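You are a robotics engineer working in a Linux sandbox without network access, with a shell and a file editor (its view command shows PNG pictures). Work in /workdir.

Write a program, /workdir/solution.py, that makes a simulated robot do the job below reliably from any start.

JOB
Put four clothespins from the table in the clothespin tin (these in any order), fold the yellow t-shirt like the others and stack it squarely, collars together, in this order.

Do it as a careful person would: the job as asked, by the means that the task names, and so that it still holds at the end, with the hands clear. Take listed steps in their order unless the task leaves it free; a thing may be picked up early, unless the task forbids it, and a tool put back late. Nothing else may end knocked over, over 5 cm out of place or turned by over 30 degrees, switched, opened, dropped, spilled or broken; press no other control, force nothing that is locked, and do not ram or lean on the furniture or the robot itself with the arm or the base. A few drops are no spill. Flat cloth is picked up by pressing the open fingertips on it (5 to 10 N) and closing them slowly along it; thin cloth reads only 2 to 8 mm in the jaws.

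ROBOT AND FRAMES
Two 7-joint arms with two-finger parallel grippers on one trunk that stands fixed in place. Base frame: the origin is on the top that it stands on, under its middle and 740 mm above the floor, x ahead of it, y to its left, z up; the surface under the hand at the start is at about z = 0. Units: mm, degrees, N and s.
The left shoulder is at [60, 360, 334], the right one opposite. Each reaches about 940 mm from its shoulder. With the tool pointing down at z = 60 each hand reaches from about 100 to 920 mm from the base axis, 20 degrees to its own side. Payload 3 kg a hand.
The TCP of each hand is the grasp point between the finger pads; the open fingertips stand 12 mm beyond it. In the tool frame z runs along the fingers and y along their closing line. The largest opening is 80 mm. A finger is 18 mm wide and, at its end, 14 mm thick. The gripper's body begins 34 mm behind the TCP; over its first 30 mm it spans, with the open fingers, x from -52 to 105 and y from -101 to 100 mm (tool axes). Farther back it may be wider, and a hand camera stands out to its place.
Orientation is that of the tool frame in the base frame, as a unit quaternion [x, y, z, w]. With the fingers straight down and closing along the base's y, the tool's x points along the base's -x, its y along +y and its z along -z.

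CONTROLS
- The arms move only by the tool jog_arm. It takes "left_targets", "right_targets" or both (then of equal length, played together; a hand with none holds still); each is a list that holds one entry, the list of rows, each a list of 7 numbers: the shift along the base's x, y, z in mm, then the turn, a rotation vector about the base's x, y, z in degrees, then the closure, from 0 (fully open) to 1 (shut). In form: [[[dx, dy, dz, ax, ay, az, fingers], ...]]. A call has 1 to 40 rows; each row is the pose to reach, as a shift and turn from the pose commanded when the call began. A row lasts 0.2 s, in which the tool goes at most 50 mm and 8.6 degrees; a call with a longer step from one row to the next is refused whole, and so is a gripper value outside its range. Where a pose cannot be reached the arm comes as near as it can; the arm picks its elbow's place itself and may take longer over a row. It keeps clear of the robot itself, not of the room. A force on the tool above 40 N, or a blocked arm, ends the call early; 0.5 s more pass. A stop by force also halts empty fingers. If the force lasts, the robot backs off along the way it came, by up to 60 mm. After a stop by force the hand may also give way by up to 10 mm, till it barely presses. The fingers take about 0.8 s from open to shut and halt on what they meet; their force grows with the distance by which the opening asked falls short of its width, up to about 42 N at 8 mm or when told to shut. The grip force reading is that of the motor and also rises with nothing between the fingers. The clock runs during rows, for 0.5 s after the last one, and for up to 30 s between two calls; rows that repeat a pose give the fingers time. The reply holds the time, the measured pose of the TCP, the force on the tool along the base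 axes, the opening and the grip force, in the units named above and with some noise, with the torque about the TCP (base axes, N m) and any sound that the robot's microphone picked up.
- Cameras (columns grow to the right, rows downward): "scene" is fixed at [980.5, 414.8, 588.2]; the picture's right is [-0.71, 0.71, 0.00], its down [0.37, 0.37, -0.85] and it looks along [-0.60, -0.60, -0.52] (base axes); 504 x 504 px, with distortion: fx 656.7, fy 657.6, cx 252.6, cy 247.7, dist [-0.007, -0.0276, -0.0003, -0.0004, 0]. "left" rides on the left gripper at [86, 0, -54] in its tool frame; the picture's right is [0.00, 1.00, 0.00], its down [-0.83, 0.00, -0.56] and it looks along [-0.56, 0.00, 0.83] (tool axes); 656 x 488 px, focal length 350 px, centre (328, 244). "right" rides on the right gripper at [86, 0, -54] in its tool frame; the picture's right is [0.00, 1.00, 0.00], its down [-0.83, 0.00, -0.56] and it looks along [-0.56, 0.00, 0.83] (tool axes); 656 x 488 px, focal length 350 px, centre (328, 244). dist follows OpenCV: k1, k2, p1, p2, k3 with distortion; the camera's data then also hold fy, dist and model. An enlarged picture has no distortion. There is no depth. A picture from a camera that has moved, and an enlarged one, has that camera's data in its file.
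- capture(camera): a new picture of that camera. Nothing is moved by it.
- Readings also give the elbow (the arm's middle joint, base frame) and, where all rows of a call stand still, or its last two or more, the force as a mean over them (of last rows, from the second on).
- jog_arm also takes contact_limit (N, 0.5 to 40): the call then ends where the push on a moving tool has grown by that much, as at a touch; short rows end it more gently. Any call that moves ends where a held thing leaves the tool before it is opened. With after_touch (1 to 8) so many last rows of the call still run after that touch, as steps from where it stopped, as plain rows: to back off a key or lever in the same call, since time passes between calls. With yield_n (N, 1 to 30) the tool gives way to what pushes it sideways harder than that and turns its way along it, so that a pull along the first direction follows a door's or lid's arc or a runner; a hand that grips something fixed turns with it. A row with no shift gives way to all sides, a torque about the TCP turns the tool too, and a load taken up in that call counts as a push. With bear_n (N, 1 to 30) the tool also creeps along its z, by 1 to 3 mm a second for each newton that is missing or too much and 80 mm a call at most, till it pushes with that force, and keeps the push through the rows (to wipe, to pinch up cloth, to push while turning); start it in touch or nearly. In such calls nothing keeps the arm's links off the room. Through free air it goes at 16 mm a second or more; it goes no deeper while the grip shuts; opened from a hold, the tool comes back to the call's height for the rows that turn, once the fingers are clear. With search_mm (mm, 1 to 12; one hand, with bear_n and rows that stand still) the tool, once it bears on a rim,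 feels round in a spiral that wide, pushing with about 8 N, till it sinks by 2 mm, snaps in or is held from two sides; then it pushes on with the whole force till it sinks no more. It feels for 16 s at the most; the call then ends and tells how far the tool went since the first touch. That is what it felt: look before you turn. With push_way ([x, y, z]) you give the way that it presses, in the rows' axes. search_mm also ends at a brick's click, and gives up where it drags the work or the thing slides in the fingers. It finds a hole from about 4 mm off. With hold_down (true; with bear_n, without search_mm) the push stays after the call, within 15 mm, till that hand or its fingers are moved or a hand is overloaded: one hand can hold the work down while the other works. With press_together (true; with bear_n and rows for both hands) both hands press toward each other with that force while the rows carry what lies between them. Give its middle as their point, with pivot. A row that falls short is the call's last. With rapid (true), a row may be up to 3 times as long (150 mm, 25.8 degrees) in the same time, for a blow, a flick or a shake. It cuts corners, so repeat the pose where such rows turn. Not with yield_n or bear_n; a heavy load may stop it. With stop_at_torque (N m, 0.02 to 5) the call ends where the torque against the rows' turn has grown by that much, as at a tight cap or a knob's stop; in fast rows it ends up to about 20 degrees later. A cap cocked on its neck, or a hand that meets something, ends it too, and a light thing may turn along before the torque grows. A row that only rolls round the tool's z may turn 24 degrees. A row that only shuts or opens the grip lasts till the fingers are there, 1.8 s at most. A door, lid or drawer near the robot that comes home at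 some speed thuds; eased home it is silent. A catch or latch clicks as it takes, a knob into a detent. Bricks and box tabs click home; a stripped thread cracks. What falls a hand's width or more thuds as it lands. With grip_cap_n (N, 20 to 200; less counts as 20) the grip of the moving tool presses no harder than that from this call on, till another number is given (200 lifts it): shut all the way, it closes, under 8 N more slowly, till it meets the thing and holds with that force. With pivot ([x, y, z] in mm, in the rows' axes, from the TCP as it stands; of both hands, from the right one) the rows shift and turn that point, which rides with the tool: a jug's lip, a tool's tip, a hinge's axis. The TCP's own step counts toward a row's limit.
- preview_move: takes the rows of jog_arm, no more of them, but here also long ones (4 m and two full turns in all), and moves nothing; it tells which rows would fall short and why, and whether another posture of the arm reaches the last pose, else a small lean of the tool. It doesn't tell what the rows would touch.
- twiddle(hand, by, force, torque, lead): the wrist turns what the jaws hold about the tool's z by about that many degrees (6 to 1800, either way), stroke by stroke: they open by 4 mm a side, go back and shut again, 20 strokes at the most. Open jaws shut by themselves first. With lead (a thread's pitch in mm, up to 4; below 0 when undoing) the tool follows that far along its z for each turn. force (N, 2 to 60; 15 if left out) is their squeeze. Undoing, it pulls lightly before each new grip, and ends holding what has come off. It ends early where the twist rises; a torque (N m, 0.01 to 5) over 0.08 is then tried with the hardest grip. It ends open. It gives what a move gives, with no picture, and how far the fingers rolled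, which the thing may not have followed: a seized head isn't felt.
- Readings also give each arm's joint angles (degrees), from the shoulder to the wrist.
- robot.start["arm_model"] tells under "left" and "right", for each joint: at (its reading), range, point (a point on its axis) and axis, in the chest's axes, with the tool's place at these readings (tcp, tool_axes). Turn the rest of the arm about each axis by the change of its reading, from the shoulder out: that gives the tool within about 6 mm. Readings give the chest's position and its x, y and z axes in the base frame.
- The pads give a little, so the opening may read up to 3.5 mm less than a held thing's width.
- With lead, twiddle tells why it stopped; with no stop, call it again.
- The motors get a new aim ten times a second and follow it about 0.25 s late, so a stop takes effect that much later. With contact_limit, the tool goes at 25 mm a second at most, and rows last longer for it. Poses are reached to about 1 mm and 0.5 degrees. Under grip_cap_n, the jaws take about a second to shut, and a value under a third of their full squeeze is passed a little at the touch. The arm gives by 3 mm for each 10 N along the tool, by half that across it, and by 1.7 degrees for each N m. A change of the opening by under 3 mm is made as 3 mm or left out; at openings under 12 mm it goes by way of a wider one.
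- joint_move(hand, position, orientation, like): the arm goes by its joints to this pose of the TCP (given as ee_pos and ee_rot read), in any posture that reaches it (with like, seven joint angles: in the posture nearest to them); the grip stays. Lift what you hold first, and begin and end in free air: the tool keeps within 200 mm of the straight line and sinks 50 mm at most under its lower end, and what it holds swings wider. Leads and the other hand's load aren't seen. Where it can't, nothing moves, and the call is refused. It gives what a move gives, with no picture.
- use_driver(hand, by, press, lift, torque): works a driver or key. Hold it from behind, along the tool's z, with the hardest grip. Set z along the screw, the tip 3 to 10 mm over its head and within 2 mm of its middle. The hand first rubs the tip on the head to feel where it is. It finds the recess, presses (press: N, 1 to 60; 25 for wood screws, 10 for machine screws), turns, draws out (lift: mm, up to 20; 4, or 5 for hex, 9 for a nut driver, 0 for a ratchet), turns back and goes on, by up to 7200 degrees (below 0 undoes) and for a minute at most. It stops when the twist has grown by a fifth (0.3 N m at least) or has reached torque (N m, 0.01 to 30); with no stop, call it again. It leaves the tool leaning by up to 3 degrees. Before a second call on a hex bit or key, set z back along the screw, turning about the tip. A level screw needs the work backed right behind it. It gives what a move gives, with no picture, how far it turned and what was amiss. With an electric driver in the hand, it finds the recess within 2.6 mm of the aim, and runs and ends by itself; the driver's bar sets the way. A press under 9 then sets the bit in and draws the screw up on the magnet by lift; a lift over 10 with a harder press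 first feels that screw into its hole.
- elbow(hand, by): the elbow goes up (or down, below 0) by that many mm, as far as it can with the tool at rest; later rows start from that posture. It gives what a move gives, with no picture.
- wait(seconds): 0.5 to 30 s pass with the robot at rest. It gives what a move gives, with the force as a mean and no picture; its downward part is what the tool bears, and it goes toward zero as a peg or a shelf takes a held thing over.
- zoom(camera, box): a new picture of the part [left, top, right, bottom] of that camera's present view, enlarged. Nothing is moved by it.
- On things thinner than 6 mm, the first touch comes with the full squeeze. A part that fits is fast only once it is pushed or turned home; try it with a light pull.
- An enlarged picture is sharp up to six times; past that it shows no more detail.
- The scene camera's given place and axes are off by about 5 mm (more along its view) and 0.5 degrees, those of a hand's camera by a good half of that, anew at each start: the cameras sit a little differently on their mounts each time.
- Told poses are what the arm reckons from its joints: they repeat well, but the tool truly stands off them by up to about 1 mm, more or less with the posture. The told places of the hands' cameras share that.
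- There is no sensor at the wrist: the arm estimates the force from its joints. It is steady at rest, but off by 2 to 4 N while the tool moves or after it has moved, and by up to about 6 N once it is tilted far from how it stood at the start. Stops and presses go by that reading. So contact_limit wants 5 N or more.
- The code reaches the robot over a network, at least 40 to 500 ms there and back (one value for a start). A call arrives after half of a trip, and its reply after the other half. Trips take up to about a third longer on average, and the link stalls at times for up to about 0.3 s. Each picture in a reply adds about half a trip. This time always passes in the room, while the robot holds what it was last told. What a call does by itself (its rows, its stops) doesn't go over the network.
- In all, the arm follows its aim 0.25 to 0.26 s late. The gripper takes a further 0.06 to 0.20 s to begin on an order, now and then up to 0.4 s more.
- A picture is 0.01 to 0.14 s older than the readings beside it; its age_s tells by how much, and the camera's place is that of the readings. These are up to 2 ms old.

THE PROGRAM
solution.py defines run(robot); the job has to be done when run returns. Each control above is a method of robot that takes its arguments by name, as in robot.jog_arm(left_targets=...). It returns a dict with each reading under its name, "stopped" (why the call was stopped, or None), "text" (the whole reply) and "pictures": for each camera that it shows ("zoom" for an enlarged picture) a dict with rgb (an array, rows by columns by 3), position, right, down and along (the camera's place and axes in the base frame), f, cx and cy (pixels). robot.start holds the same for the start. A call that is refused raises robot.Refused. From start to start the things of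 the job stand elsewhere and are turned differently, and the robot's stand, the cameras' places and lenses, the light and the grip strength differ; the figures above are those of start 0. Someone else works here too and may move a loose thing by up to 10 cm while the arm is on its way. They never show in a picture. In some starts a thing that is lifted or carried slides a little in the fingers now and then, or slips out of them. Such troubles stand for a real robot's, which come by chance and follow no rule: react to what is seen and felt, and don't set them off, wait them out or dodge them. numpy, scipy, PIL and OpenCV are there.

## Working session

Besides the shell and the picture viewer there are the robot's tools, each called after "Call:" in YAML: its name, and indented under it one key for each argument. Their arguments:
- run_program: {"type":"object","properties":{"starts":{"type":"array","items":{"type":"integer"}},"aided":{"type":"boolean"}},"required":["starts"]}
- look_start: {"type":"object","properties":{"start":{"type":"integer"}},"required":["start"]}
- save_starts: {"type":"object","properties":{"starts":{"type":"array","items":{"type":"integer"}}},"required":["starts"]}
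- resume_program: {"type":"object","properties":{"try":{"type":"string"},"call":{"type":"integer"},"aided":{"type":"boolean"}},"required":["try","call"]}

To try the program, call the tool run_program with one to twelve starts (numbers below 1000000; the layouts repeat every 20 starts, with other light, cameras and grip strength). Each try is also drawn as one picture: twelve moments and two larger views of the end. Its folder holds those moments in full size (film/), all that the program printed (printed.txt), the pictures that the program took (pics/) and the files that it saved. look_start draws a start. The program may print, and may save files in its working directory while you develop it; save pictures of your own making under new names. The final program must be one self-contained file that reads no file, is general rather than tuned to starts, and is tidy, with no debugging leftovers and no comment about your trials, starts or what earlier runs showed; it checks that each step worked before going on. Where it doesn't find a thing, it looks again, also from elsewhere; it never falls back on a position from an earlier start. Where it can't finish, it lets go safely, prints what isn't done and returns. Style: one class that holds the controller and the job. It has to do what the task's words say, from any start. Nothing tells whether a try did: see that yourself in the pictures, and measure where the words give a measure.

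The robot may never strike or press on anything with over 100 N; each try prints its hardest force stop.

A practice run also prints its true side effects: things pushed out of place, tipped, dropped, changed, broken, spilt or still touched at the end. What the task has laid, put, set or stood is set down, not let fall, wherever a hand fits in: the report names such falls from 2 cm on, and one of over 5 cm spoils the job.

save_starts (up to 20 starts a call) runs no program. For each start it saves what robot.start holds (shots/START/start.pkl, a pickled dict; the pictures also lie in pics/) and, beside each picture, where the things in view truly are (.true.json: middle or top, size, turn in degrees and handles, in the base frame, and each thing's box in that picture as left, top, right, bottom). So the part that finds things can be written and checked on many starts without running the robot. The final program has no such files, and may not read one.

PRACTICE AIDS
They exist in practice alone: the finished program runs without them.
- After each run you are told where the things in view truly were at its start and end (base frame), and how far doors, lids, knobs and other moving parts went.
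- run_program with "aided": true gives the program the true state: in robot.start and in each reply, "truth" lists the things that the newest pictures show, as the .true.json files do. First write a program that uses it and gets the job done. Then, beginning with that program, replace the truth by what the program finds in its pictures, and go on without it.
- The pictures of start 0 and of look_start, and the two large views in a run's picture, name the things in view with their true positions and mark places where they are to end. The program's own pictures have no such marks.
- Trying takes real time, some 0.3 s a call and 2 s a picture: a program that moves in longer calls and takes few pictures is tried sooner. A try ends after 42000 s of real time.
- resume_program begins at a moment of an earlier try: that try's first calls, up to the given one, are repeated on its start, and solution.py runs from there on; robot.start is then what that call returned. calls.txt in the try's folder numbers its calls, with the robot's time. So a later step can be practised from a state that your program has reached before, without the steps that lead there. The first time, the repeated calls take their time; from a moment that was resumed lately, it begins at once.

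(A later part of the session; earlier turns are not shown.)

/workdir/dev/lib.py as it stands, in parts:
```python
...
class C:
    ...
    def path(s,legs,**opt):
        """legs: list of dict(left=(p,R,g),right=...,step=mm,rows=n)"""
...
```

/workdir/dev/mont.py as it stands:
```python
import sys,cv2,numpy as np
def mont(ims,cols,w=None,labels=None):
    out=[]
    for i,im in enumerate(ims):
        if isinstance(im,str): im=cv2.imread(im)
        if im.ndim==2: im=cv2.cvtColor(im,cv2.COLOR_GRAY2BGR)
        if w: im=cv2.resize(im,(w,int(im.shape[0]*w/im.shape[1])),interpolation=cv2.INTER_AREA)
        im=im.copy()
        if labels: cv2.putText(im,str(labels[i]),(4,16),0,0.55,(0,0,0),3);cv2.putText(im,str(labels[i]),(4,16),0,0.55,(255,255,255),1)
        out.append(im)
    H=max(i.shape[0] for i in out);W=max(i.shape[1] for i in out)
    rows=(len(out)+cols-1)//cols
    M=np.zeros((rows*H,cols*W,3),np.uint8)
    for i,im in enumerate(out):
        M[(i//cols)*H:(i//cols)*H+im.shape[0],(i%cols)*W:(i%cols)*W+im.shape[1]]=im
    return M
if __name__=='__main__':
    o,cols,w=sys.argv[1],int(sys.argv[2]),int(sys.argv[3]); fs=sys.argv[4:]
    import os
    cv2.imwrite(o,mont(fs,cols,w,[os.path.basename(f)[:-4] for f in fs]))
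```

```bash
cd /workdir; for k in 60 61 64 69 67 72; do echo "=== $k"; grep -v "^#" runs/012_start$k/printed.txt | cut -c1-230; done
```

```text
=== 60
PILE [486. 479.] 158
SHIRT up False rect [494. 167.] 136 [204. 168.] 0.82
HEM (array([518., 268.]), np.float64(-141.0)) -0.22 [ 261.  173. 1163.] area 27828
SHIRT up False rect [564.  53.] 180 [212. 278.] 0.74
SHIRT up False rect [546. -26.] 180 [188. 320.] 0.71
SHIRT up False rect [558.  -8.] 185 [146. 400.] 0.83
SHIRT up False rect [592.  -8.] 178 [202. 530.] 0.56
SHIRT up True rect [461.   6.] 180 [326. 408.] 0.75
HEM (array([298.,  19.]), np.float64(1.0)) 1.07 [109.   7.  36.] area 99332
SHIRT up False rect [510. -52.] 174 [412. 234.] 0.73
SHIRT up False rect [450.   3.] 178 [336. 445.] 0.53
HEM (array([586.,  47.]), np.float64(-170.0)) 0.59 [177.  80.  90.] area 78720
SHIRT up False rect [466. -43.] 178 [388. 244.] 0.76
SHIRT up False rect [478. -15.] 186 [411. 399.] 0.76
HEM (array([654.,  49.]), np.float64(-162.0)) 1.09 [21.  5. 33.] area 124572
SHIRT up False rect [502. -53.] 173 [389. 256.] 0.81
SHIRT up False rect [489.  13.] 178 [426. 401.] 0.78
HEM (array([284.,   7.]), np.float64(1.0)) 1.06 [ 9.  7. 14.] area 133008
SHIRT up False rect [491.   4.] 180 [418. 396.] 0.79
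HEM (array([286.,   8.]), np.float64(1.0)) 1.07 [14.  9.  9.] area 131264
SHIRT up False rect [483. -44.] 180 [430. 296.] 0.82
REACH 94 [92. 93. 93. 95. 94. 94. 94. 93. 93. 93. 92. 92. 91. 89. 91. 90. 90. 88.]
SHIRT up False rect [485.  10.] 181 [432. 189.] 0.94
REACH 97 [93. 93. 93. 94. 94. 94. 95. 95. 95. 94. 94. 92. 91. 91. 91. 92. 92. 90.]
SHIRT up True rect [345.   6.] 180 [222. 188.] 0.93
PILE [485. 479.] 158
Folding the shirt: a move fell short: stopped in row 18 (left hand): the force on the tool passed its limit at 40 N (the readings are from after the stop); the commanded pose is now the measured one
SHIRT up True rect [355.   7.] 182 [212. 180.] 0.93
PILE [523. 277.] 210
PILE [478. 481.] 156
SHIRT up True rect [347.   3.] 182 [226. 192.] 0.93
HEM (array([305., -91.]), np.float64(90.0)) 0.12 [ 235.   96. 1178.] area 40244
SHIRT up False rect [568.  73.] 180 [212. 242.] 0.71
SHIRT up True rect [554. -19.] 178 [183. 349.] 0.74
SHIRT up False rect [555.  29.] 169 [158. 340.] 0.83
SHIRT up False rect [573. -28.] 164 [178. 347.] 0.69
SHIRT up False rect [580.  -4.] 181 [236. 497.] 0.53
SHIRT up True rect [447. -21.] 181 [394. 458.] 0.74
HEM (array([ 511., -223.]), np.float64(103.0)) 1.08 [-1. 10.  7.] area 133040
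OUT OF TIME
=== 61
PILE [493. 523.] 208
SHIRT up True rect [494. 176.] 221 [160. 234.] 0.77
HEM (array([413., 172.]), np.float64(34.0)) -0.16 [ 277. 1156. 1132.] area 28932
SHIRT up False rect [567.  49.] 186 [198. 298.] 0.76
SHIRT up False rect [565. -10.] 172 [178. 373.] 0.77
SHIRT up False rect [538.   9.] 179 [293. 496.] 0.65
SHIRT up False rect [473.  -1.] 180 [322. 486.] 0.69
HEM (array([311.,  -9.]), np.float64(1.0)) 1.09 [94.  5. 24.] area 108292
SHIRT up False rect [501.   1.] 180 [422. 394.] 0.8
HEM (array([293.,  -5.]), np.float64(1.0)) 1.09 [ 7.  6. 10.] area 132648
SHIRT up False rect [497. -52.] 180 [430. 292.] 0.83
REACH 94 [95. 94. 96. 96. 95. 95. 94. 92. 92. 93. 93. 91. 90. 92. 92. 93. 93. 91.]
SHIRT up True rect [494.  -5.] 181 [437. 196.] 0.94
REACH 96 [ 96.  98.  98.  99. 101. 101. 100. 100. 100. 101.  99.  97.  96.  96.  97.  97.  95.  94.]
SHIRT up False rect [385. -17.] 180 [222. 214.] 0.89
PILE [493. 522.] 207
PILE [649. -12.] 180
SHIRT up False rect [389. -15.] 177 [222. 217.] 0.89
Folding the shirt: the fingers missed the end of the shirt
SHIRT up False rect [373. -12.] 176 [210. 214.] 0.88
PILE [648. -12.] 180
Not done: folding and stacking the shirt (a move fell short: stopped in row 18 (right hand): the force on the tool passed its limit at 40 N (the readings are from after the stop); the commanded pose is now the measured one).
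PILE [642. 203.] 192
PILE [501. 528.] 206
END 410.8
=== 64
PILE [555. 574.] 159
SHIRT up True rect [497. 162.] 222 [164. 239.] 0.77
HEM (array([580., 180.]), np.float64(-141.0)) -0.16 [ 272. 1156. 1137.] area 30024
SHIRT up True rect [554.  46.] 180 [208. 296.] 0.73
SHIRT up True rect [558.   2.] 180 [204. 384.] 0.78
SHIRT up True rect [548.  -4.] 181 [315. 510.] 0.65
SHIRT up False rect [490.  18.] 186 [327. 485.] 0.69
HEM (array([327.,   3.]), np.float64(6.0)) 1.1 [91.  4. 20.] area 108812
SHIRT up False rect [504.   0.] 181 [431. 390.] 0.8
HEM (array([290.,   1.]), np.float64(0.0)) 1.12 [-1.  2.  6.] area 134444
SHIRT up False rect [500. -44.] 180 [436. 288.] 0.86
REACH 94 [89. 89. 91. 95. 97. 97. 97. 97. 99. 99. 99. 99. 99. 99. 99. 99. 97. 95.]
SHIRT up False rect [501.   5.] 180 [438. 190.] 0.95
REACH 92 [89. 91. 91. 91. 91. 91. 91. 91. 91. 91. 91. 89. 87. 87. 87. 87. 87. 87.]
Folding the shirt: the fingers missed the end of the shirt
SHIRT up False rect [497.   7.] 180 [406. 182.] 0.93
PILE [555. 573.] 158
SHIRT up False rect [497.   3.] 180 [434. 194.] 0.93
HEM (array([275.,  58.]), np.float64(5.0)) 0.16 [  10.  130. 1415.] area 78188
SHIRT up False rect [556. 110.] 180 [196. 164.] 0.63
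SHIRT up False rect [596. -13.] 189 [168. 356.] 0.68
SHIRT up False rect [576. -16.] 177 [199. 405.] 0.65
SHIRT up False rect [555.   1.] 181 [291. 541.] 0.61
SHIRT up False rect [478.  -4.] 178 [323. 498.] 0.68
HEM (array([317.,  -8.]), np.float64(-1.0)) 1.08 [99.  8. 22.] area 109220
SHIRT up False rect [498.  13.] 181 [430. 408.] 0.76
HEM (array([291.,   6.]), np.float64(2.0)) 1.06 [6. 6. 5.] area 133472
SHIRT up False rect [492. -39.] 180 [440. 298.] 0.81
REACH 94 [91. 92. 92. 93. 94. 95. 95. 94. 95. 95. 96. 95. 95. 94. 93. 92. 92. 87.]
SHIRT up False rect [493.  12.] 182 [442. 195.] 0.93
REACH 95 [98. 98. 97. 98. 98. 97. 98. 98. 97. 98. 95. 93. 92. 91. 91. 90. 89. 87.]
SHIRT up True rect [375.   6.] 182 [213. 195.] 0.93
PILE [555. 574.] 159
PILE [651.  21.] 183
SHIRT up True rect [373.   8.] 181 [214. 194.] 0.93
SHIRT up True rect [643.  18.] 183 [203. 193.] 0.96
STACK (array([-7., -2.]), np.float64(0.2724025249481201))
Folding the shirt: the shirt does not lie squarely on the pile
SHIRT up False rect [636.  16.] 183 [190. 199.] 0.96
SHIRT up True rect [350.   8.] 180 [152. 228.] 0.82
PILE [649.  20.] 183
PILE [607. 241.] 198
Not done: folding and stacking the shirt (a move fell short: stopped in row 22 (left hand): the force on the tool passed its limit at 40 N (the readings are from after the stop); the commanded pose is now the measured one).
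PILE [544. 541.] 168
PILE [552. 574.] 158
END 678.5
=== 69
PILE [500. 511.] 151
SHIRT up False rect [499. 181.] 136 [201. 180.] 0.78
HEM (array([473.,  77.]), np.float64(39.0)) -0.22 [ 250.  151. 1175.] area 28144
SHIRT up False rect [543.   6.] 191 [179. 376.] 0.8
SHIRT up False rect [573.  -1.] 167 [208. 397.] 0.66
SHIRT up False rect [569.  11.] 177 [275. 528.] 0.55
SHIRT up False rect [465.  -5.] 180 [328. 500.] 0.67
HEM (array([305.,  -9.]), np.float64(-1.0)) 1.04 [101.   9.  26.] area 110588
SHIRT up False rect [499.  13.] 182 [438. 409.] 0.77
HEM (array([278.,   6.]), np.float64(2.0)) 1.08 [-7.  5.  9.] area 138400
Folding the shirt: the cloth is not in the fingers
SHIRT up False rect [494.  -9.] 175 [406. 296.] 0.83
PILE [499. 510.] 149
SHIRT up False rect [495. -14.] 175 [433. 316.] 0.83
HEM (array([285.,   1.]), np.float64(0.0)) 0.83 [  5.  38. 202.] area 113708
SHIRT up False rect [501.  -0.] 179 [430. 416.] 0.76
HEM (array([285.,  -3.]), np.float64(-1.0)) 1.1 [ 2.  4. 10.] area 135996
SHIRT up False rect [489. -53.] 175 [437. 288.] 0.84
REACH 94 [95. 96. 96. 96. 97. 97. 97. 96. 96. 96. 95. 93. 91. 90. 88. 88. 85. 85.]
SHIRT up False rect [496.  -4.] 180 [444. 192.] 0.92
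REACH 94 [97. 97. 96. 96. 96. 95. 95. 95. 94. 94. 92. 89. 89. 90. 88. 90. 87. 87.]
SHIRT up True rect [366. -13.] 180 [216. 206.] 0.89
PILE [499. 510.] 149
Folding the shirt: a move fell short: stopped in row 18 (left hand): the force on the tool passed its limit at 40 N (the readings are from after the stop); the commanded pose is now the measured one
SHIRT up True rect [373.  -7.] 179 [204. 197.] 0.89
PILE [515. 307.] 206
Not done: folding and stacking the shirt (a move fell short: stopped in row 15 (left hand): the force on the tool passed its limit at 40 N (the readings are from after the stop); the commanded pose is now the measured one).
PILE [487. 458.] 171
Not done: putting the pile back (a move fell short: stopped in row 9 (left hand): the force on the tool passed its limit at 40 N (the readings are from after the stop); the commanded pose is now the measured one).
END 445.7
=== 67
PILE [528. 590.] 192
SHIRT up False rect [492. 164.] 135 [205. 170.] 0.81
HEM (array([516., 266.]), np.float64(-138.0)) -0.21 [ 259.  162. 1164.] area 28328
SHIRT up False rect [565.  55.] 180 [178. 282.] 0.84
SHIRT up False rect [548. -14.] 171 [150. 356.] 0.75
SHIRT up False rect [555.  -3.] 180 [170. 390.] 0.77
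SHIRT up False rect [539. -12.] 181 [305. 522.] 0.63
SHIRT up False rect [482. -27.] 177 [325. 474.] 0.69
HEM (array([321.,   3.]), np.float64(-5.0)) 1.05 [93.  7. 26.] area 107100
SHIRT up True rect [492.  10.] 180 [436. 440.] 0.74
HEM (array([272.,   0.]), np.float64(-2.0)) 1.08 [-15.   6.  13.] area 141852
Spreading the shirt: a move fell short: stopped in row 1 (left hand): the force on the tool passed its limit at 47 N (the readings are from after the stop); the commanded pose is now the measured one
SHIRT up True rect [480.   8.] 181 [436. 445.] 0.73
HEM (array([265.,  -9.]), np.float64(2.0)) 1.06 [-5.  8. 13.] area 141456
SHIRT up False rect [492. -56.] 172 [389. 243.] 0.79
SHIRT up False rect [469.  20.] 182 [427. 399.] 0.79
HEM (array([256.,   8.]), np.float64(2.0)) 1.01 [ 6. 12. 13.] area 135460
SHIRT up False rect [464. -27.] 180 [436. 290.] 0.85
REACH 94 [ 85.  91.  96.  99. 101. 100. 101. 101. 100. 101. 101. 100. 101. 100. 100.  99.  98.  96.]
SHIRT up False rect [464.  20.] 181 [434. 201.] 0.93
REACH 89 [91. 90. 90. 93. 92. 92. 91. 90. 90. 93. 92. 92. 89. 92. 95. 95. 96. 97.]
SHIRT up True rect [320.  13.] 181 [230. 206.] 0.86
PILE [528. 589.] 191
PILE [609.  25.] 184
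SHIRT up True rect [320.  13.] 182 [230. 206.] 0.87
SHIRT up False rect [611.  36.] 183 [200. 203.] 0.83
STACK (array([ 2., 11.]), np.float64(0.7898175716400146))
Folding the shirt: the shirt does not lie squarely on the pile
SHIRT up False rect [610.  36.] 183 [211. 207.] 0.82
SHIRT up True rect [343.  38.] 185 [166. 162.] 0.73
Not done: folding and stacking the shirt (the pile is not in view).
Not done: putting the pile back (the pile is not in view).
END 491.9
=== 72
PILE [550. 506.] 190
SHIRT up True rect [495. 175.] 221 [162. 237.] 0.77
HEM (array([414., 166.]), np.float64(34.0)) -0.14 [ 271. 1156. 1138.] area 29760
SHIRT up True rect [550.  58.] 198 [215. 274.] 0.77
SHIRT up True rect [561. -19.] 177 [220. 363.] 0.84
SHIRT up True rect [551.  11.] 195 [234. 380.] 0.72
SHIRT up False rect [555.   9.] 179 [272. 494.] 0.64
SHIRT up True rect [579. -57.] 140 [274. 444.] 0.54
HEM (array([ 480., -192.]), np.float64(83.0)) 0.37 [180. 103. 176.] area 66092
SHIRT up False rect [554.  40.] 172 [191. 307.] 0.73
SHIRT up False rect [543. -34.] 180 [154. 316.] 0.9
SHIRT up True rect [559.  19.] 180 [214. 350.] 0.73
SHIRT up False rect [544.   4.] 179 [291. 484.] 0.63
SHIRT up True rect [477.  13.] 180 [326. 418.] 0.74
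HEM (array([316.,  17.]), np.float64(0.0)) 1.09 [99.  8. 26.] area 101272
SHIRT up False rect [485. -59.] 169 [379. 259.] 0.82
SHIRT up False rect [467.  46.] 168 [437. 387.] 0.8
HEM (array([256.,  71.]), np.float64(-11.0)) 1.07 [-2.  5. 11.] area 135292
Spreading the shirt: the cloth is not in the fingers
SHIRT up False rect [446.  82.] 172 [168. 257.] 0.83
HEM (array([363., 120.]), np.float64(-8.0)) 0.05 [ 261.  145. 1138.] area 35816
SHIRT up False rect [570.  50.] 179 [160. 287.] 0.86
SHIRT up False rect [554. -43.] 181 [206. 292.] 0.83
SHIRT up False rect [563.  42.] 178 [181. 301.] 0.84
SHIRT up False rect [558. -37.] 180 [176. 310.] 0.75
Spreading the shirt: the ends of the shirt were not found
SHIRT up False rect [592. -89.] 190 [167. 454.] 0.63
HEM (array([658.,  42.]), np.float64(-139.0)) 0.05 [210. 137.  90.] area 47412
SHIRT up False rect [559.  19.] 177 [142. 339.] 0.8
SHIRT up False rect [544.  -7.] 165 [190. 382.] 0.76
SHIRT up False rect [542.   2.] 180 [299. 526.] 0.61
SHIRT up False rect [480.  -3.] 177 [328. 487.] 0.7
HEM (array([317.,  -2.]), np.float64(-2.0)) 1.05 [92.  7. 20.] area 111196
OUT OF TIME
```

```bash
cd /workdir; for k in 60 61 64 69 67; do echo "=== $k"; grep -n "push_pile\|^PILE" runs/012_start$k/printed.txt | cut -c1-250 | sed 's/stops so far.*//'; done
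```

```text
=== 60
56:PILE [486. 479.] 158
206:PILE [485. 479.] 158
207:#181 push_pile jog_arm real9 t=524.0 12r  L[541. 615.  80.] w79.9 F[ 1. -0.  3.] j[-34.  34.   1. 108.  18.  65.  24.]  
208:#182 push_pile jog_arm real19 t=528.2 30r  L[472. 363.  20.] w79.9 F[1. 0. 3.] j[-30.  25.  27. 145.  87.  17.  25.] stopped in row 18 (left hand): the force on the tool passed its limit at 40 N (the readings are from after the stop); the command
218:PILE [523. 277.] 210
219:#190 push_pile jog_arm real10 t=544.3 12r  L[597. 149.  80.] w79.9 F[-1. -3.  6.] j[ 29.  39.  -4.  99. -15.  68. -25.]  
220:#191 push_pile jog_arm real26 t=548.4 17r  L[445. 381.  20.] w79.9 F[ 1. -2.  1.] j[ 31.  24. -30. 148. -88.  17. -22.]  
221:#192 push_pile jog_arm real6 t=550.1 5r  L[435. 353. 190.] w79.9 F[ 0. -3.  1.] j[ 35. -17. -27. 160. -58.  44. -57.]  
224:PILE [478. 481.] 156
=== 61
56:PILE [493. 523.] 208
137:PILE [493. 522.] 207
138:#122 push_pile jog_arm real19 t=309.4 18r  L[425. 654.  80.] w80.0 F[-1.  0.  0.] j[-56.  20.  10. 134.  38.  43.  39.]  
139:#123 push_pile jog_arm real53 t=317.8 34r  L[663.  90.  19.] w80.0 F[-1. -0.  1.] j[  2.  48.  21. 104.  33.  25.  75.]  
140:#124 push_pile jog_arm real6 t=319.6 5r  L[663. 120. 189.] w80.0 F[1. 0. 0.] j[ -2.  26.  21. 110.  31.  41.  83.]  
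143:PILE [649. -12.] 180
162:PILE [648. -12.] 180
165:#144 push_pile jog_arm real19 t=364.2 22r  R[ 648. -158.   80.] w77.9 F[-2.  2.  2.] j[  9.  34.   6. 113.  48.  36.  64.]  
166:#145 push_pile jog_arm real25 t=368.5 18r  R[647.  97.  23.] w77.9 F[-0.  2. -1.] j[29. 57.  7. 81. 37. 39. 79.] stopped in row 18 (right hand): the force on the tool passed its limit at 40 N (the readings are from after the stop); the commanded 
172:PILE [642. 203.] 192
173:#150 push_pile jog_arm real13 t=381.1 13r  L[672.  59.  80.] w79.8 F[-1.  0.  0.] j[ 23.  57.  14.  68. -33.  81. -32.]  
174:#151 push_pile jog_arm real29 t=386.5 23r  L[542. 429.  19.] w79.8 F[0. 0. 2.] j[ -5.  32.   3. 126. -42.  45. -29.]  
175:#152 push_pile jog_arm real8 t=388.5 5r  L[556. 402. 190.] w79.8 F[-2.  1.  1.] j[ -4.  12.   8. 125. -30.  64. -40.]  
178:PILE [501. 528.] 206
=== 64
60:PILE [555. 574.] 159
144:PILE [555. 573.] 158
234:PILE [555. 574.] 159
235:#202 push_pile jog_arm real7 t=531.2 12r  L[609. 710.  80.] w79.8 F[1. 2. 1.] j[-43.  53.   9.  74.   9.  79.  29.]  
236:#203 push_pile jog_arm real29 t=539.0 34r  L[642. 122.  18.] w79.8 F[-1.  2.  1.] j[ -2.  44.  22. 111.  37.  23.  71.]  
237:#204 push_pile jog_arm real4 t=540.8 5r  L[641. 154. 190.] w79.8 F[1. 2. 0.] j[ -6.  21.  22. 118.  34.  39.  80.]  
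240:PILE [651.  21.] 183
271:PILE [649.  20.] 183
273:#232 push_pile jog_arm real14 t=613.0 22r  R[ 658. -126.   80.] w80.0 F[-1. -2.  2.] j[  7.  37.  11. 108.  41.  36.  68.]  
274:#233 push_pile jog_arm real23 t=617.0 16r  R[630. 134.  19.] w80.0 F[ 0. -3.  1.] j[29. 60. 11. 76. 30. 40. 82.]  
275:#234 push_pile jog_arm real10 t=619.0 5r  R[640. 105. 190.] w80.0 F[-1. -2.  2.] j[26. 41. 10. 84. 29. 51. 86.]  
279:PILE [607. 241.] 198
280:#238 push_pile jog_arm real13 t=630.2 12r  L[653. 102.  79.] w80.0 F[ 2.  1. -0.] j[  8.  54.  29.  79. -42.  82. -23.]  
281:#239 push_pile jog_arm real21 t=635.3 22r  L[525. 438.  20.] w80.0 F[ 1. -0. -0.] j[-21.  28.  14. 135. -83.  35. -33.] stopped in row 22 (left hand): the force on the tool passed its limit at 40 N (the readings are from after the stop); the comm
288:PILE [544. 541.] 168
289:#245 push_pile jog_arm real10 t=648.1 16r  L[514. 398.  80.] w80.0 F[0. 0. 1.] j[ -2.  16.   1. 142. -65.  33. -44.]  
290:#246 push_pile jog_arm real7 t=650.2 7r  L[517. 474.  18.] w80.0 F[ 1. -0.  1.] j[ -5.  27.  -8. 136. -91.  22. -35.]  
291:#247 push_pile jog_arm real6 t=652.8 5r  L[508. 446. 189.] w80.0 F[0. 1. 0.] j[ -4.  -4.  -3. 150. -57.  32. -69.]  
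294:PILE [552. 574.] 158
=== 69
56:PILE [500. 511.] 151
123:PILE [499. 510.] 149
171:PILE [499. 510.] 149
172:#149 push_pile jog_arm real9 t=378.0 11r  L[574. 635.  80.] w80.0 F[-3.  1.  3.] j[-41.  42.  10.  95.   7.  71.  24.]  
173:#150 push_pile jog_arm real19 t=382.4 33r  L[467. 401.  23.] w80.0 F[ 0. -2.  0.] j[-45.  26.  35. 147.  70.  16.  33.] stopped in row 18 (left hand): the force on the tool passed its limit at 40 N (the readings are from after the stop); the comm
183:PILE [515. 307.] 206
184:#158 push_pile jog_arm real11 t=401.9 12r  L[578. 175.  80.] w80.0 F[-0.  1.  1.] j[ 12.  36.  14. 106. -29.  67. -21.]  
185:#159 push_pile jog_arm real16 t=405.5 17r  L[470. 355.  22.] w80.0 F[-1.  0. -1.] j[  5.  22.   0. 144. -70.  32. -27.] stopped in row 15 (left hand): the force on the tool passed its limit at 40 N (the readings are from after the stop); the comm
191:PILE [487. 458.] 171
192:#164 push_pile jog_arm real11 t=415.9 16r  L[463. 313.  79.] w80.0 F[ 0. -2.  0.] j[-18.  14.  30. 147. -64.  42. -32.]  
193:#165 push_pile jog_arm real10 t=418.7 9r  L[453. 409.  23.] w80.0 F[0. 0. 0.] j[ -21.   21.   16.  148. -100.   32.  -26.] stopped in row 9 (left hand): the force on the tool passed its limit at 40 N (the readings are from after the stop); the co
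=== 67
56:PILE [528. 590.] 192
177:PILE [528. 589.] 191
178:#155 push_pile jog_arm real12 t=390.4 16r  L[500. 733.  80.] w80.0 F[ 1. -0.  2.] j[-49.  36.   3. 106.  26.  60.  37.]  
179:#156 push_pile jog_arm real43 t=398.5 34r  L[599. 128.  18.] w80.0 F[1. 0. 0.] j[ -4.  41.  25. 120.  42.  19.  66.]  
180:#157 push_pile jog_arm real5 t=400.2 5r  L[598. 156. 190.] w80.0 F[0. 1. 2.] j[ -7.  15.  24. 126.  39.  38.  76.]  
183:PILE [609.  25.] 184
```

```bash
cd /workdir; sed -n 208,212p runs/012_start60/printed.txt | cut -c1-900; echo; sed -n 166,168p runs/012_start61/printed.txt | cut -c1-900; echo; sed -n 173,175p runs/012_start69/printed.txt | cut -c1-900; ls runs/012_start69/film runs/012_start69/pics | tr '\n' ' '; head -5 runs/012_start69/calls.txt
```

```text
#182 push_pile jog_arm real19 t=528.2 30r  L[472. 363.  20.] w79.9 F[1. 0. 3.] j[-30.  25.  27. 145.  87.  17.  25.] stopped in row 18 (left hand): the force on the tool passed its limit at 40 N (the readings are from after the stop); the commanded pose is now the measured one stops so far: 1, the hardest at 40 N | stopped in row 18 (left hand): the force on the tool passed its limit at 40 N (the readings are from after the stop); the commanded pose is now the measured one
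Folding the shirt: a move fell short: stopped in row 18 (left hand): the force on the tool passed its limit at 40 N (the readings are from after the stop); the commanded pose is now the measured one
#183 let_go jog_arm real7 t=529.7 4r  L[471. 363. 130.] w79.9 F[1. 0. 1.] j[  6.   0.  -6. 154.  -0.  26. 117.] R[ 481. -380.  270.] w33.7 F[ 2.  2. -1.] j[ -3. -17.   0. 147.  -0.  50. -63.]  stops so far: 1, the hardest at 40 N
#184 withdraw jog_arm real19 t=534.6 21r  L[480. 379. 264.] w79.9 F[0. 0. 2.] j[ 19. -18. -22. 148.  -9.  50. -48.]  stops so far: 1, the hardest at 40 N
#185 withdraw jog_arm real2 t=535.4 1r  L[480. 380. 270.] w79.9 F[2. 1. 1.] j[ 20. -19. -23. 147. -10.  51. -55.]  stops so far: 1, the hardest at 40 N

#145 push_pile jog_arm real25 t=368.5 18r  R[647.  97.  23.] w77.9 F[-0.  2. -1.] j[29. 57.  7. 81. 37. 39. 79.] stopped in row 18 (right hand): the force on the tool passed its limit at 40 N (the readings are from after the stop); the commanded pose is now the measured one stops so far: 1, the hardest at 40 N | stopped in row 18 (right hand): the force on the tool passed its limit at 40 N (the readings are from after the stop); the commanded pose is now the measured one
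Not done: folding and stacking the shirt (a move fell short: stopped in row 18 (right hand): the force on the tool passed its limit at 40 N (the readings are from after the stop); the commanded pose is now the measured one).
#146 let_go jog_arm real7 t=370.2 4r  L[481. 380. 270.] w33.8 F[-0.  2.  1.] j[ -1. -17.  -2. 147.  -1.  50. -62.] R[648.  96. 131.] w77.9 F[-3.  5. -1.] j[ 48.  49. -14.  76.  12.  56. 108.]  stops so far: 1, the hardest at 40 N

#150 push_pile jog_arm real19 t=382.4 33r  L[467. 401.  23.] w80.0 F[ 0. -2.  0.] j[-45.  26.  35. 147.  70.  16.  33.] stopped in row 18 (left hand): the force on the tool passed its limit at 40 N (the readings are from after the stop); the commanded pose is now the measured one stops so far: 1, the hardest at 40 N | stopped in row 18 (left hand): the force on the tool passed its limit at 40 N (the readings are from after the stop); the commanded pose is now the measured one
Folding the shirt: a move fell short: stopped in row 18 (left hand): the force on the tool passed its limit at 40 N (the readings are from after the stop); the commanded pose is now the measured one
#151 let_go jog_arm real5 t=384.1 4r  L[467. 402. 130.] w80.0 F[-1. -0.  1.] j[-16.   0.  10. 155.  -1.  25. 110.] R[ 480. -380.  270.] w33.8 F[2. 0. 2.] j[ -1. -17.  -2. 147.  -1.  50. -62.]  stops so far: 1, the hardest at 40 N
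runs/012_start69/film: 00_0s.png 01_25s.png 02_44s.png 03_69s.png 04_93s.png 05_122s.png 06_145s.png 07_182s.png 08_241s.png 09_309s.png 10_365s.png 11_446s.png  runs/012_start69/pics: 000_left.json 000_left.png 000_right.json 000_right.png 000_scene.json 000_scene.png 002_right.json 002_right.png 005_right.json 005_right.png 011_right.json 011_right.png 017_right.json 017_right.png 023_right.json 023_right.png 029_right.json 029_right.png 036_right.json 036_right.png 042_right.json 042_right.png 048_right.json 048_right.png 055_right.json 055_right.png 057_right.json 057_right.png 065_right.json 065_right.png 069_left.json 069_left.png 073_left.json 073_left.png 083_right.json 083_right.png 090_left.json 090_left.png 104_left.json 104_left.png 117_left.json 117_left.png 127_left.json 127_left.png 139_left.json 139_left.png 141_left.json 141_left.png 144_left.json 144_left.png 155_left.json 155_left.png 164_left.json 164_left.png 172_left.json 172_left.png 183_left.json 183_left.png 185_left.json 185_left.png 193_left.json 193_left.png 195_left.json 195_left.png 202_left.json 202_left.png 209_right.json 209_right.png 216_right.json 216_right.png 1 2.4 s jog_arm
2 2.7 s capture
3 6.1 s jog_arm
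4 6.3 s capture
5 7.7 s jog_arm
```

View /workdir/runs/012_start69/film.png

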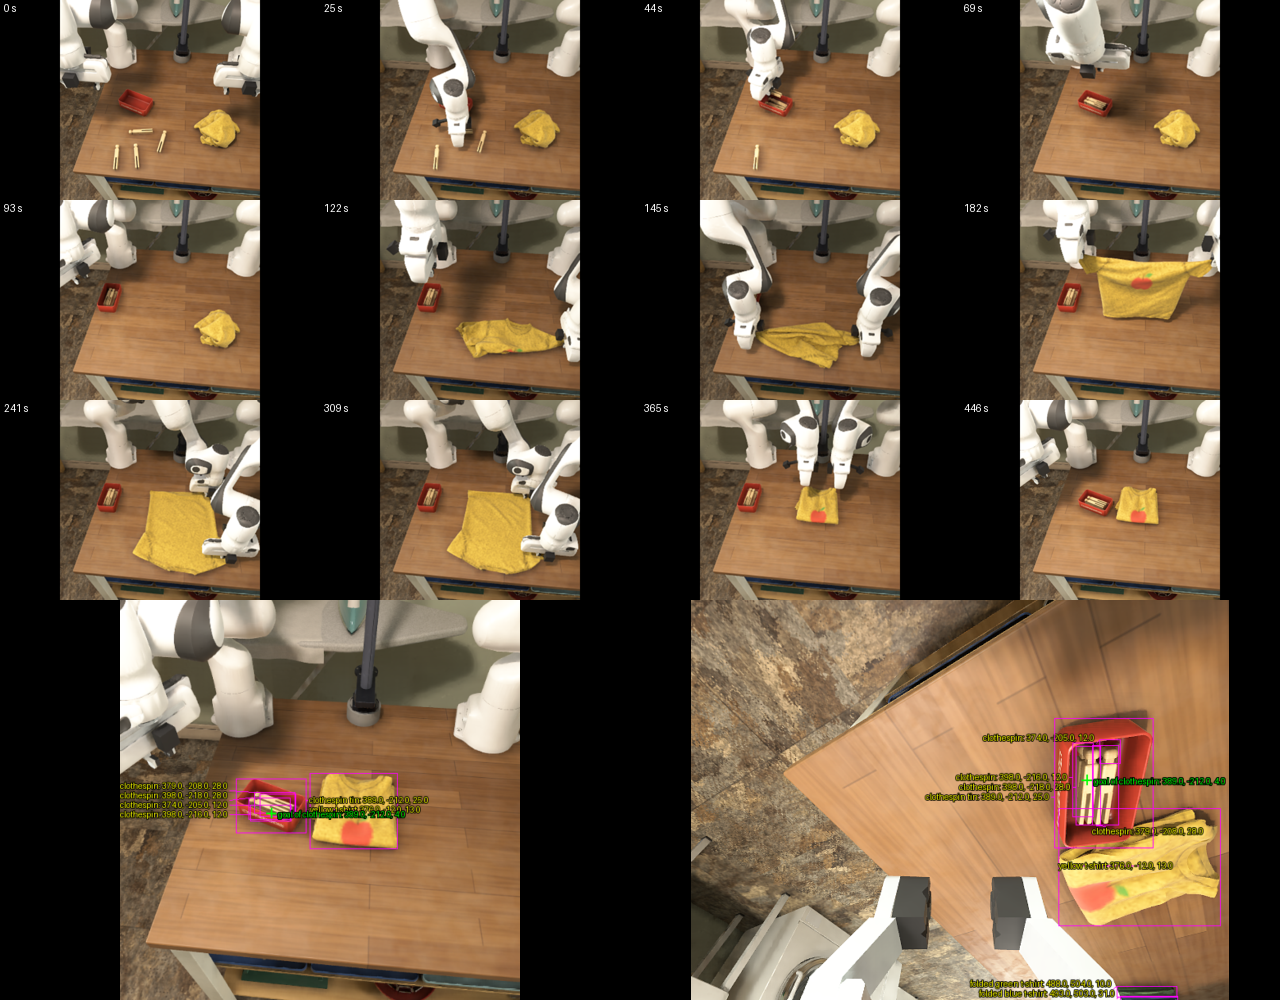

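```bash
cd /workdir; cat > dev/sheet.py <<'E'
"""python3 dev/sheet.py run first last [cols]: left/right pictures of a run, numbered like printed.txt"""
import sys,glob,re,cv2,os;sys.path.insert(0,'/workdir/dev')
from mont import mont
def pics(run):
    fs=[f for f in sorted(glob.glob(f'/workdir/runs/{run}/pics/*.png')) if '/000_' not in f]
    ns=[int(l.split()[0][1:]) for l in open(f'/workdir/runs/{run}/printed.txt') if l.startswith('#') and l.split()[2] in('capture','zoom')]
    return list(zip(ns,fs))
if __name__=='__main__':
    out=[]
    for a in sys.argv[2:]:
        run,lo,hi=a.split(':'); run=glob.glob(f'/workdir/runs/*_start{run}')[-1].split('/')[-1]
        out+=[(f'{run[9:]}#{n}',cv2.imread(f)[:340,110:550]) for n,f in pics(run) if int(lo)<=n<=int(hi)]
    c=int(sys.argv[1]); cv2.imwrite('/tmp/a.png',mont([p for n,p in out],c,1920//c,[n for n,p in out]))
E
rm -f /tmp/a.png; python3 dev/sheet.py 5 60:160:195 61:90:143 ; sed -n 112,163p runs/012_start61/printed.txt | cut -c1-210 | sed 's/stops so far.*//'
```

```text
#102 release jog_arm real45 t=255.3 4r  L[634.  29. 110.] w34.4 F[-0.  1.  1.] j[ 20.  36.  11. 101.  -9.  43.  36.] R[313.  32. 112.] w33.8 F[-1.  2. -1.] j[ 23.  13.  32. 144. -15.  26.  68.]  
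#103 withdraw jog_arm real12 t=258.6 11r  L[480. 380. 270.] w34.4 F[-1.  0.  2.] j[ -7. -18.   4. 147.   2.  50. -64.] R[ 481. -380.  270.] w33.8 F[-2.  2.  1.] j[  0. -17.  -3. 147.  -1.  50. -62.]  
#104 overview jog_arm real9 t=261.2 9r  L[536.  70. 506.] w34.4 F[-0.  0.  2.] j[  8.  19.  24.  68.   6. 115.  35.]  
#105 overview capture real3 
SHIRT up False rect [497. -52.] 180 [430. 292.] 0.83
REACH 94 [95. 94. 96. 96. 95. 95. 94. 92. 92. 93. 93. 91. 90. 92. 92. 93. 93. 91.]
#106 pinch jog_arm real40 t=266.5 17r  L[ 318. -149.   20.] w31.5 F[-0.  0.  0.] j[ 39.  39.  22. 119. -30.  28.  84.] R[ 625. -180.   20.] w27.9 F[-1.  4.  0.] j[ 14.  38.   3. 115.  -4.  27.  19.]  
#107 pinch jog_arm real61 t=268.6 6r {'bear_n': 7} L[ 318. -138.   16.] w3.1 F[-2. -3.  8.] j[ 39.  38.  21. 121. -30.  26.  84.] R[ 625. -169.   17.] w3.4 F[-1. -0.  6.] j[ 15.  39.   3. 114.  -4.  27.  21.]  
#108 fold_over jog_arm real64 t=271.0 8r  L[317. -53.  23.] w3.1 F[-2.  2.  1.] j[ 33.  29.  20. 136. -31.  19.  82.] R[622. -28.  23.] w1.9 F[-0.  2.  4.] j[ 27.  45.   4. 101.  -5.  34.  32.]  
#109 release jog_arm real58 t=273.8 4r  L[317. -55. 111.] w34.2 F[-1.  0.  1.] j[ 24.  16.  32. 140. -18.  28.  72.] R[623. -30. 111.] w33.8 F[-1.  2. -1.] j[ 26.  35.   5. 103.  -4.  42.  32.]  
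#110 withdraw jog_arm real11 t=276.8 11r  L[480. 381. 270.] w34.2 F[-1. -1. -0.] j[ -2. -17.  -1. 147.  -0.  50. -63.] R[ 480. -381.  270.] w33.8 F[0. 4. 0.] j[  2. -17.  -4. 147.  -1.  50. -62.]  
#111 overview jog_arm real10 t=279.4 9r  L[536.  69. 506.] w34.2 F[-0.  0.  0.] j[ 12.  18.  19.  68.   7. 115.  34.]  
#112 overview capture real2 
SHIRT up True rect [494.  -5.] 181 [437. 196.] 0.94
REACH 96 [ 96.  98.  98.  99. 101. 101. 100. 100. 100. 101.  99.  97.  96.  96.  97.  97.  95.  94.]
#113 pinch jog_arm real28 t=284.8 18r  L[690.  76.  28.] w40.1 F[-1. -0.  0.] j[  4.  53.  24.  89. -28.  44. -50.] R[691. -70.  28.] w39.9 F[-2.  2.  1.] j[ 20.  50.   5.  90.  -6.  41. -62.]  
#114 pinch jog_arm real47 t=286.8 6r {'bear_n': 7} L[673.  76.  20.] w0.4 F[-1.  1.  3.] j[  4.  52.  24.  93. -29.  41. -48.] R[674. -71.  21.] w2.1 F[2. 3. 2.] j[ 21.  49.   5.  94.  -6.  38. -61.]  
#115 fold_over jog_arm real110 t=291.9 21r  L[273.  69.  34.] w0.4 F[-2. -0.  0.] j[ 20.  18.  22. 157. -49.   9.   0.] R[278. -77.  33.] w2.1 F[0. 1. 1.] j[ 39.  16.   8. 160. -24.   5. -20.]  
#116 release jog_arm real65 t=294.2 4r  L[275.  70. 119.] w34.4 F[-1.  1.  2.] j[  0.  -7.  57. 163.  16.  22. -48.] R[277. -78. 119.] w34.0 F[-0.  3. -1.] j[ 28.  -6.  26. 164.   8.  21. -44.]  
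#117 withdraw jog_arm real13 t=296.9 9r  L[480. 380. 270.] w34.4 F[-1.  0. -1.] j[-24. -18.  21. 147.   9.  51. -69.] R[ 481. -381.  270.] w34.0 F[-2.  4. -0.] j[  2. -17.  -5. 147.  -2.  50. -62.]  
#118 overview jog_arm real10 t=299.5 8r  L[426.  70. 456.] w34.4 F[0. 0. 1.] j[-20.  -6.  50. 102.  16. 102.  29.]  
#119 overview capture real3 
SHIRT up False rect [385. -17.] 180 [222. 214.] 0.89
#120 look_at_pile jog_arm real15 t=303.7 11r  L[551. 521. 396.] w34.4 F[-1. -1. -0.] j[-38.   9.  24.  96.  -9.  99. -13.]  
#121 look_at_pile capture real3 
PILE [493. 522.] 207
#122 push_pile jog_arm real19 t=309.4 18r  L[425. 654.  80.] w80.0 F[-1.  0.  0.] j[-56.  20.  10. 134.  38.  43.  39.]  
#123 push_pile jog_arm real53 t=317.8 34r  L[663.  90.  19.] w80.0 F[-1. -0.  1.] j[  2.  48.  21. 104.  33.  25.  75.]  
#124 push_pile jog_arm real6 t=319.6 5r  L[663. 120. 189.] w80.0 F[1. 0. 0.] j[ -2.  26.  21. 110.  31.  41.  83.]  
#125 look_at_pile jog_arm real14 t=323.6 12r  L[607.  69. 396.] w80.0 F[-1.  0.  2.] j[  5.  31.  29.  68.  -2. 106.  33.]  
#126 look_at_pile capture real3 
PILE [649. -12.] 180
#127 withdraw jog_arm real9 t=326.5 8r  L[479. 381. 270.] w80.0 F[-2.  0.  2.] j[-19. -18.  16. 147.   6.  50. -68.]  
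#128 overview jog_arm real9 t=329.4 9r  L[457.  69. 456.] w80.0 F[-1.  0.  1.] j[-10.   1.  41.  97.  12. 102.  32.]  
#129 overview capture real2 
SHIRT up False rect [389. -15.] 177 [222. 217.] 0.89
#130 pinch jog_arm real28 t=334.4 18r  L[485.  59.  32.] w34.2 F[-2.  1.  2.] j[  7.  32.  25. 130. -33.  24. -33.] R[483. -86.  33.] w34.0 F[-2.  2.  3.] j[ 25.  27.   7. 134.  -9.  19. -50.]  
#131 pinch jog_arm real53 t=336.4 6r {'bear_n': 7} L[471.  60.  26.] w3.8 F[0. 2. 3.] j[  8.  32.  24. 132. -34.  22. -31.] R[469. -87.  28.] w0.0 F[2. 4. 3.] j[ 26.  27.   6. 137. -10.  17. -48.]  
#132 release jog_arm real46 t=338.5 4r  L[471.  60. 111.] w33.8 F[-1. -0.  0.] j[ -0.  20.  35. 135. -22.  30. -39.] R[468. -87. 113.] w34.0 F[ 1.  3. -0.] j[ 22.  14.  11. 139.  -5.  28. -52.]  
#133 pinch jog_arm real14 t=339.9 3r  L[479.  59.  32.] w45.8 F[0. 0. 2.] j[  7.  32.  24. 130. -33.  24. -32.] R[478. -86.  33.] w46.0 F[-1.  3.  0.] j[ 24.  27.   7. 135. -10.  19. -49.]  
#134 pinch jog_arm real59 t=342.4 6r {'bear_n': 7} L[458.  59.  27.] w4.0 F[0. 1. 2.] j[  9.  31.  24. 134. -34.  22. -29.] R[457. -87.  28.] w0.0 F[2. 3. 2.] j[ 26.  26.   7. 138. -11.  16. -46.]  
#135 release jog_arm real56 t=344.6 4r  L[458.  60. 112.] w33.8 F[-0. -0.  0.] j[ -1.  18.  36. 137. -21.  30. -39.] R[457. -86. 112.] w34.0 F[-0.  3. -0.] j[ 22.  13.  12. 141.  -6.  27. -50.]  
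Folding the shirt: the fingers missed the end of the shirt
#136 let_go jog_arm real3 t=345.6 1r  L[458.  60. 130.] w33.8 F[-1. -0. -1.] j[ -2.  15.  38. 137. -18.  32. -41.] R[456. -87. 130.] w34.0 F[-1.  3. -2.] j[ 21.  10.  13. 141.  -4.  29. -52.]  
#137 withdraw jog_arm real11 t=348.1 8r  L[479. 380. 271.] w33.8 F[-2. -1.  2.] j[-22. -18.  20. 147.   8.  50. -69.] R[ 480. -380.  270.] w34.0 F[-2.  2. -0.] j[  2. -17.  -5. 147.  -2.  50. -62.]  
#138 overview jog_arm real11 t=350.8 9r  L[538.  70. 505.] w33.8 F[ 0.  1. -0.] j[ -5.  22.  43.  68.  -0. 115.  39.]  
#139 overview capture real2 
SHIRT up False rect [373. -12.] 176 [210. 214.] 0.88
#140 look_at_pile jog_arm real5 t=352.7 3r  L[607.  69. 396.] w33.8 F[-1. -0.  2.] j[ -3.  34.  41.  67.  -8. 106.  36.]  
#141 look_at_pile capture real2 
PILE [648. -12.] 180
#142 withdraw jog_arm real9 t=356.4 8r  L[481. 380. 270.] w33.8 F[1. 1. 1.] j[-31. -19.  28. 147.  12.  51. -71.]  
```

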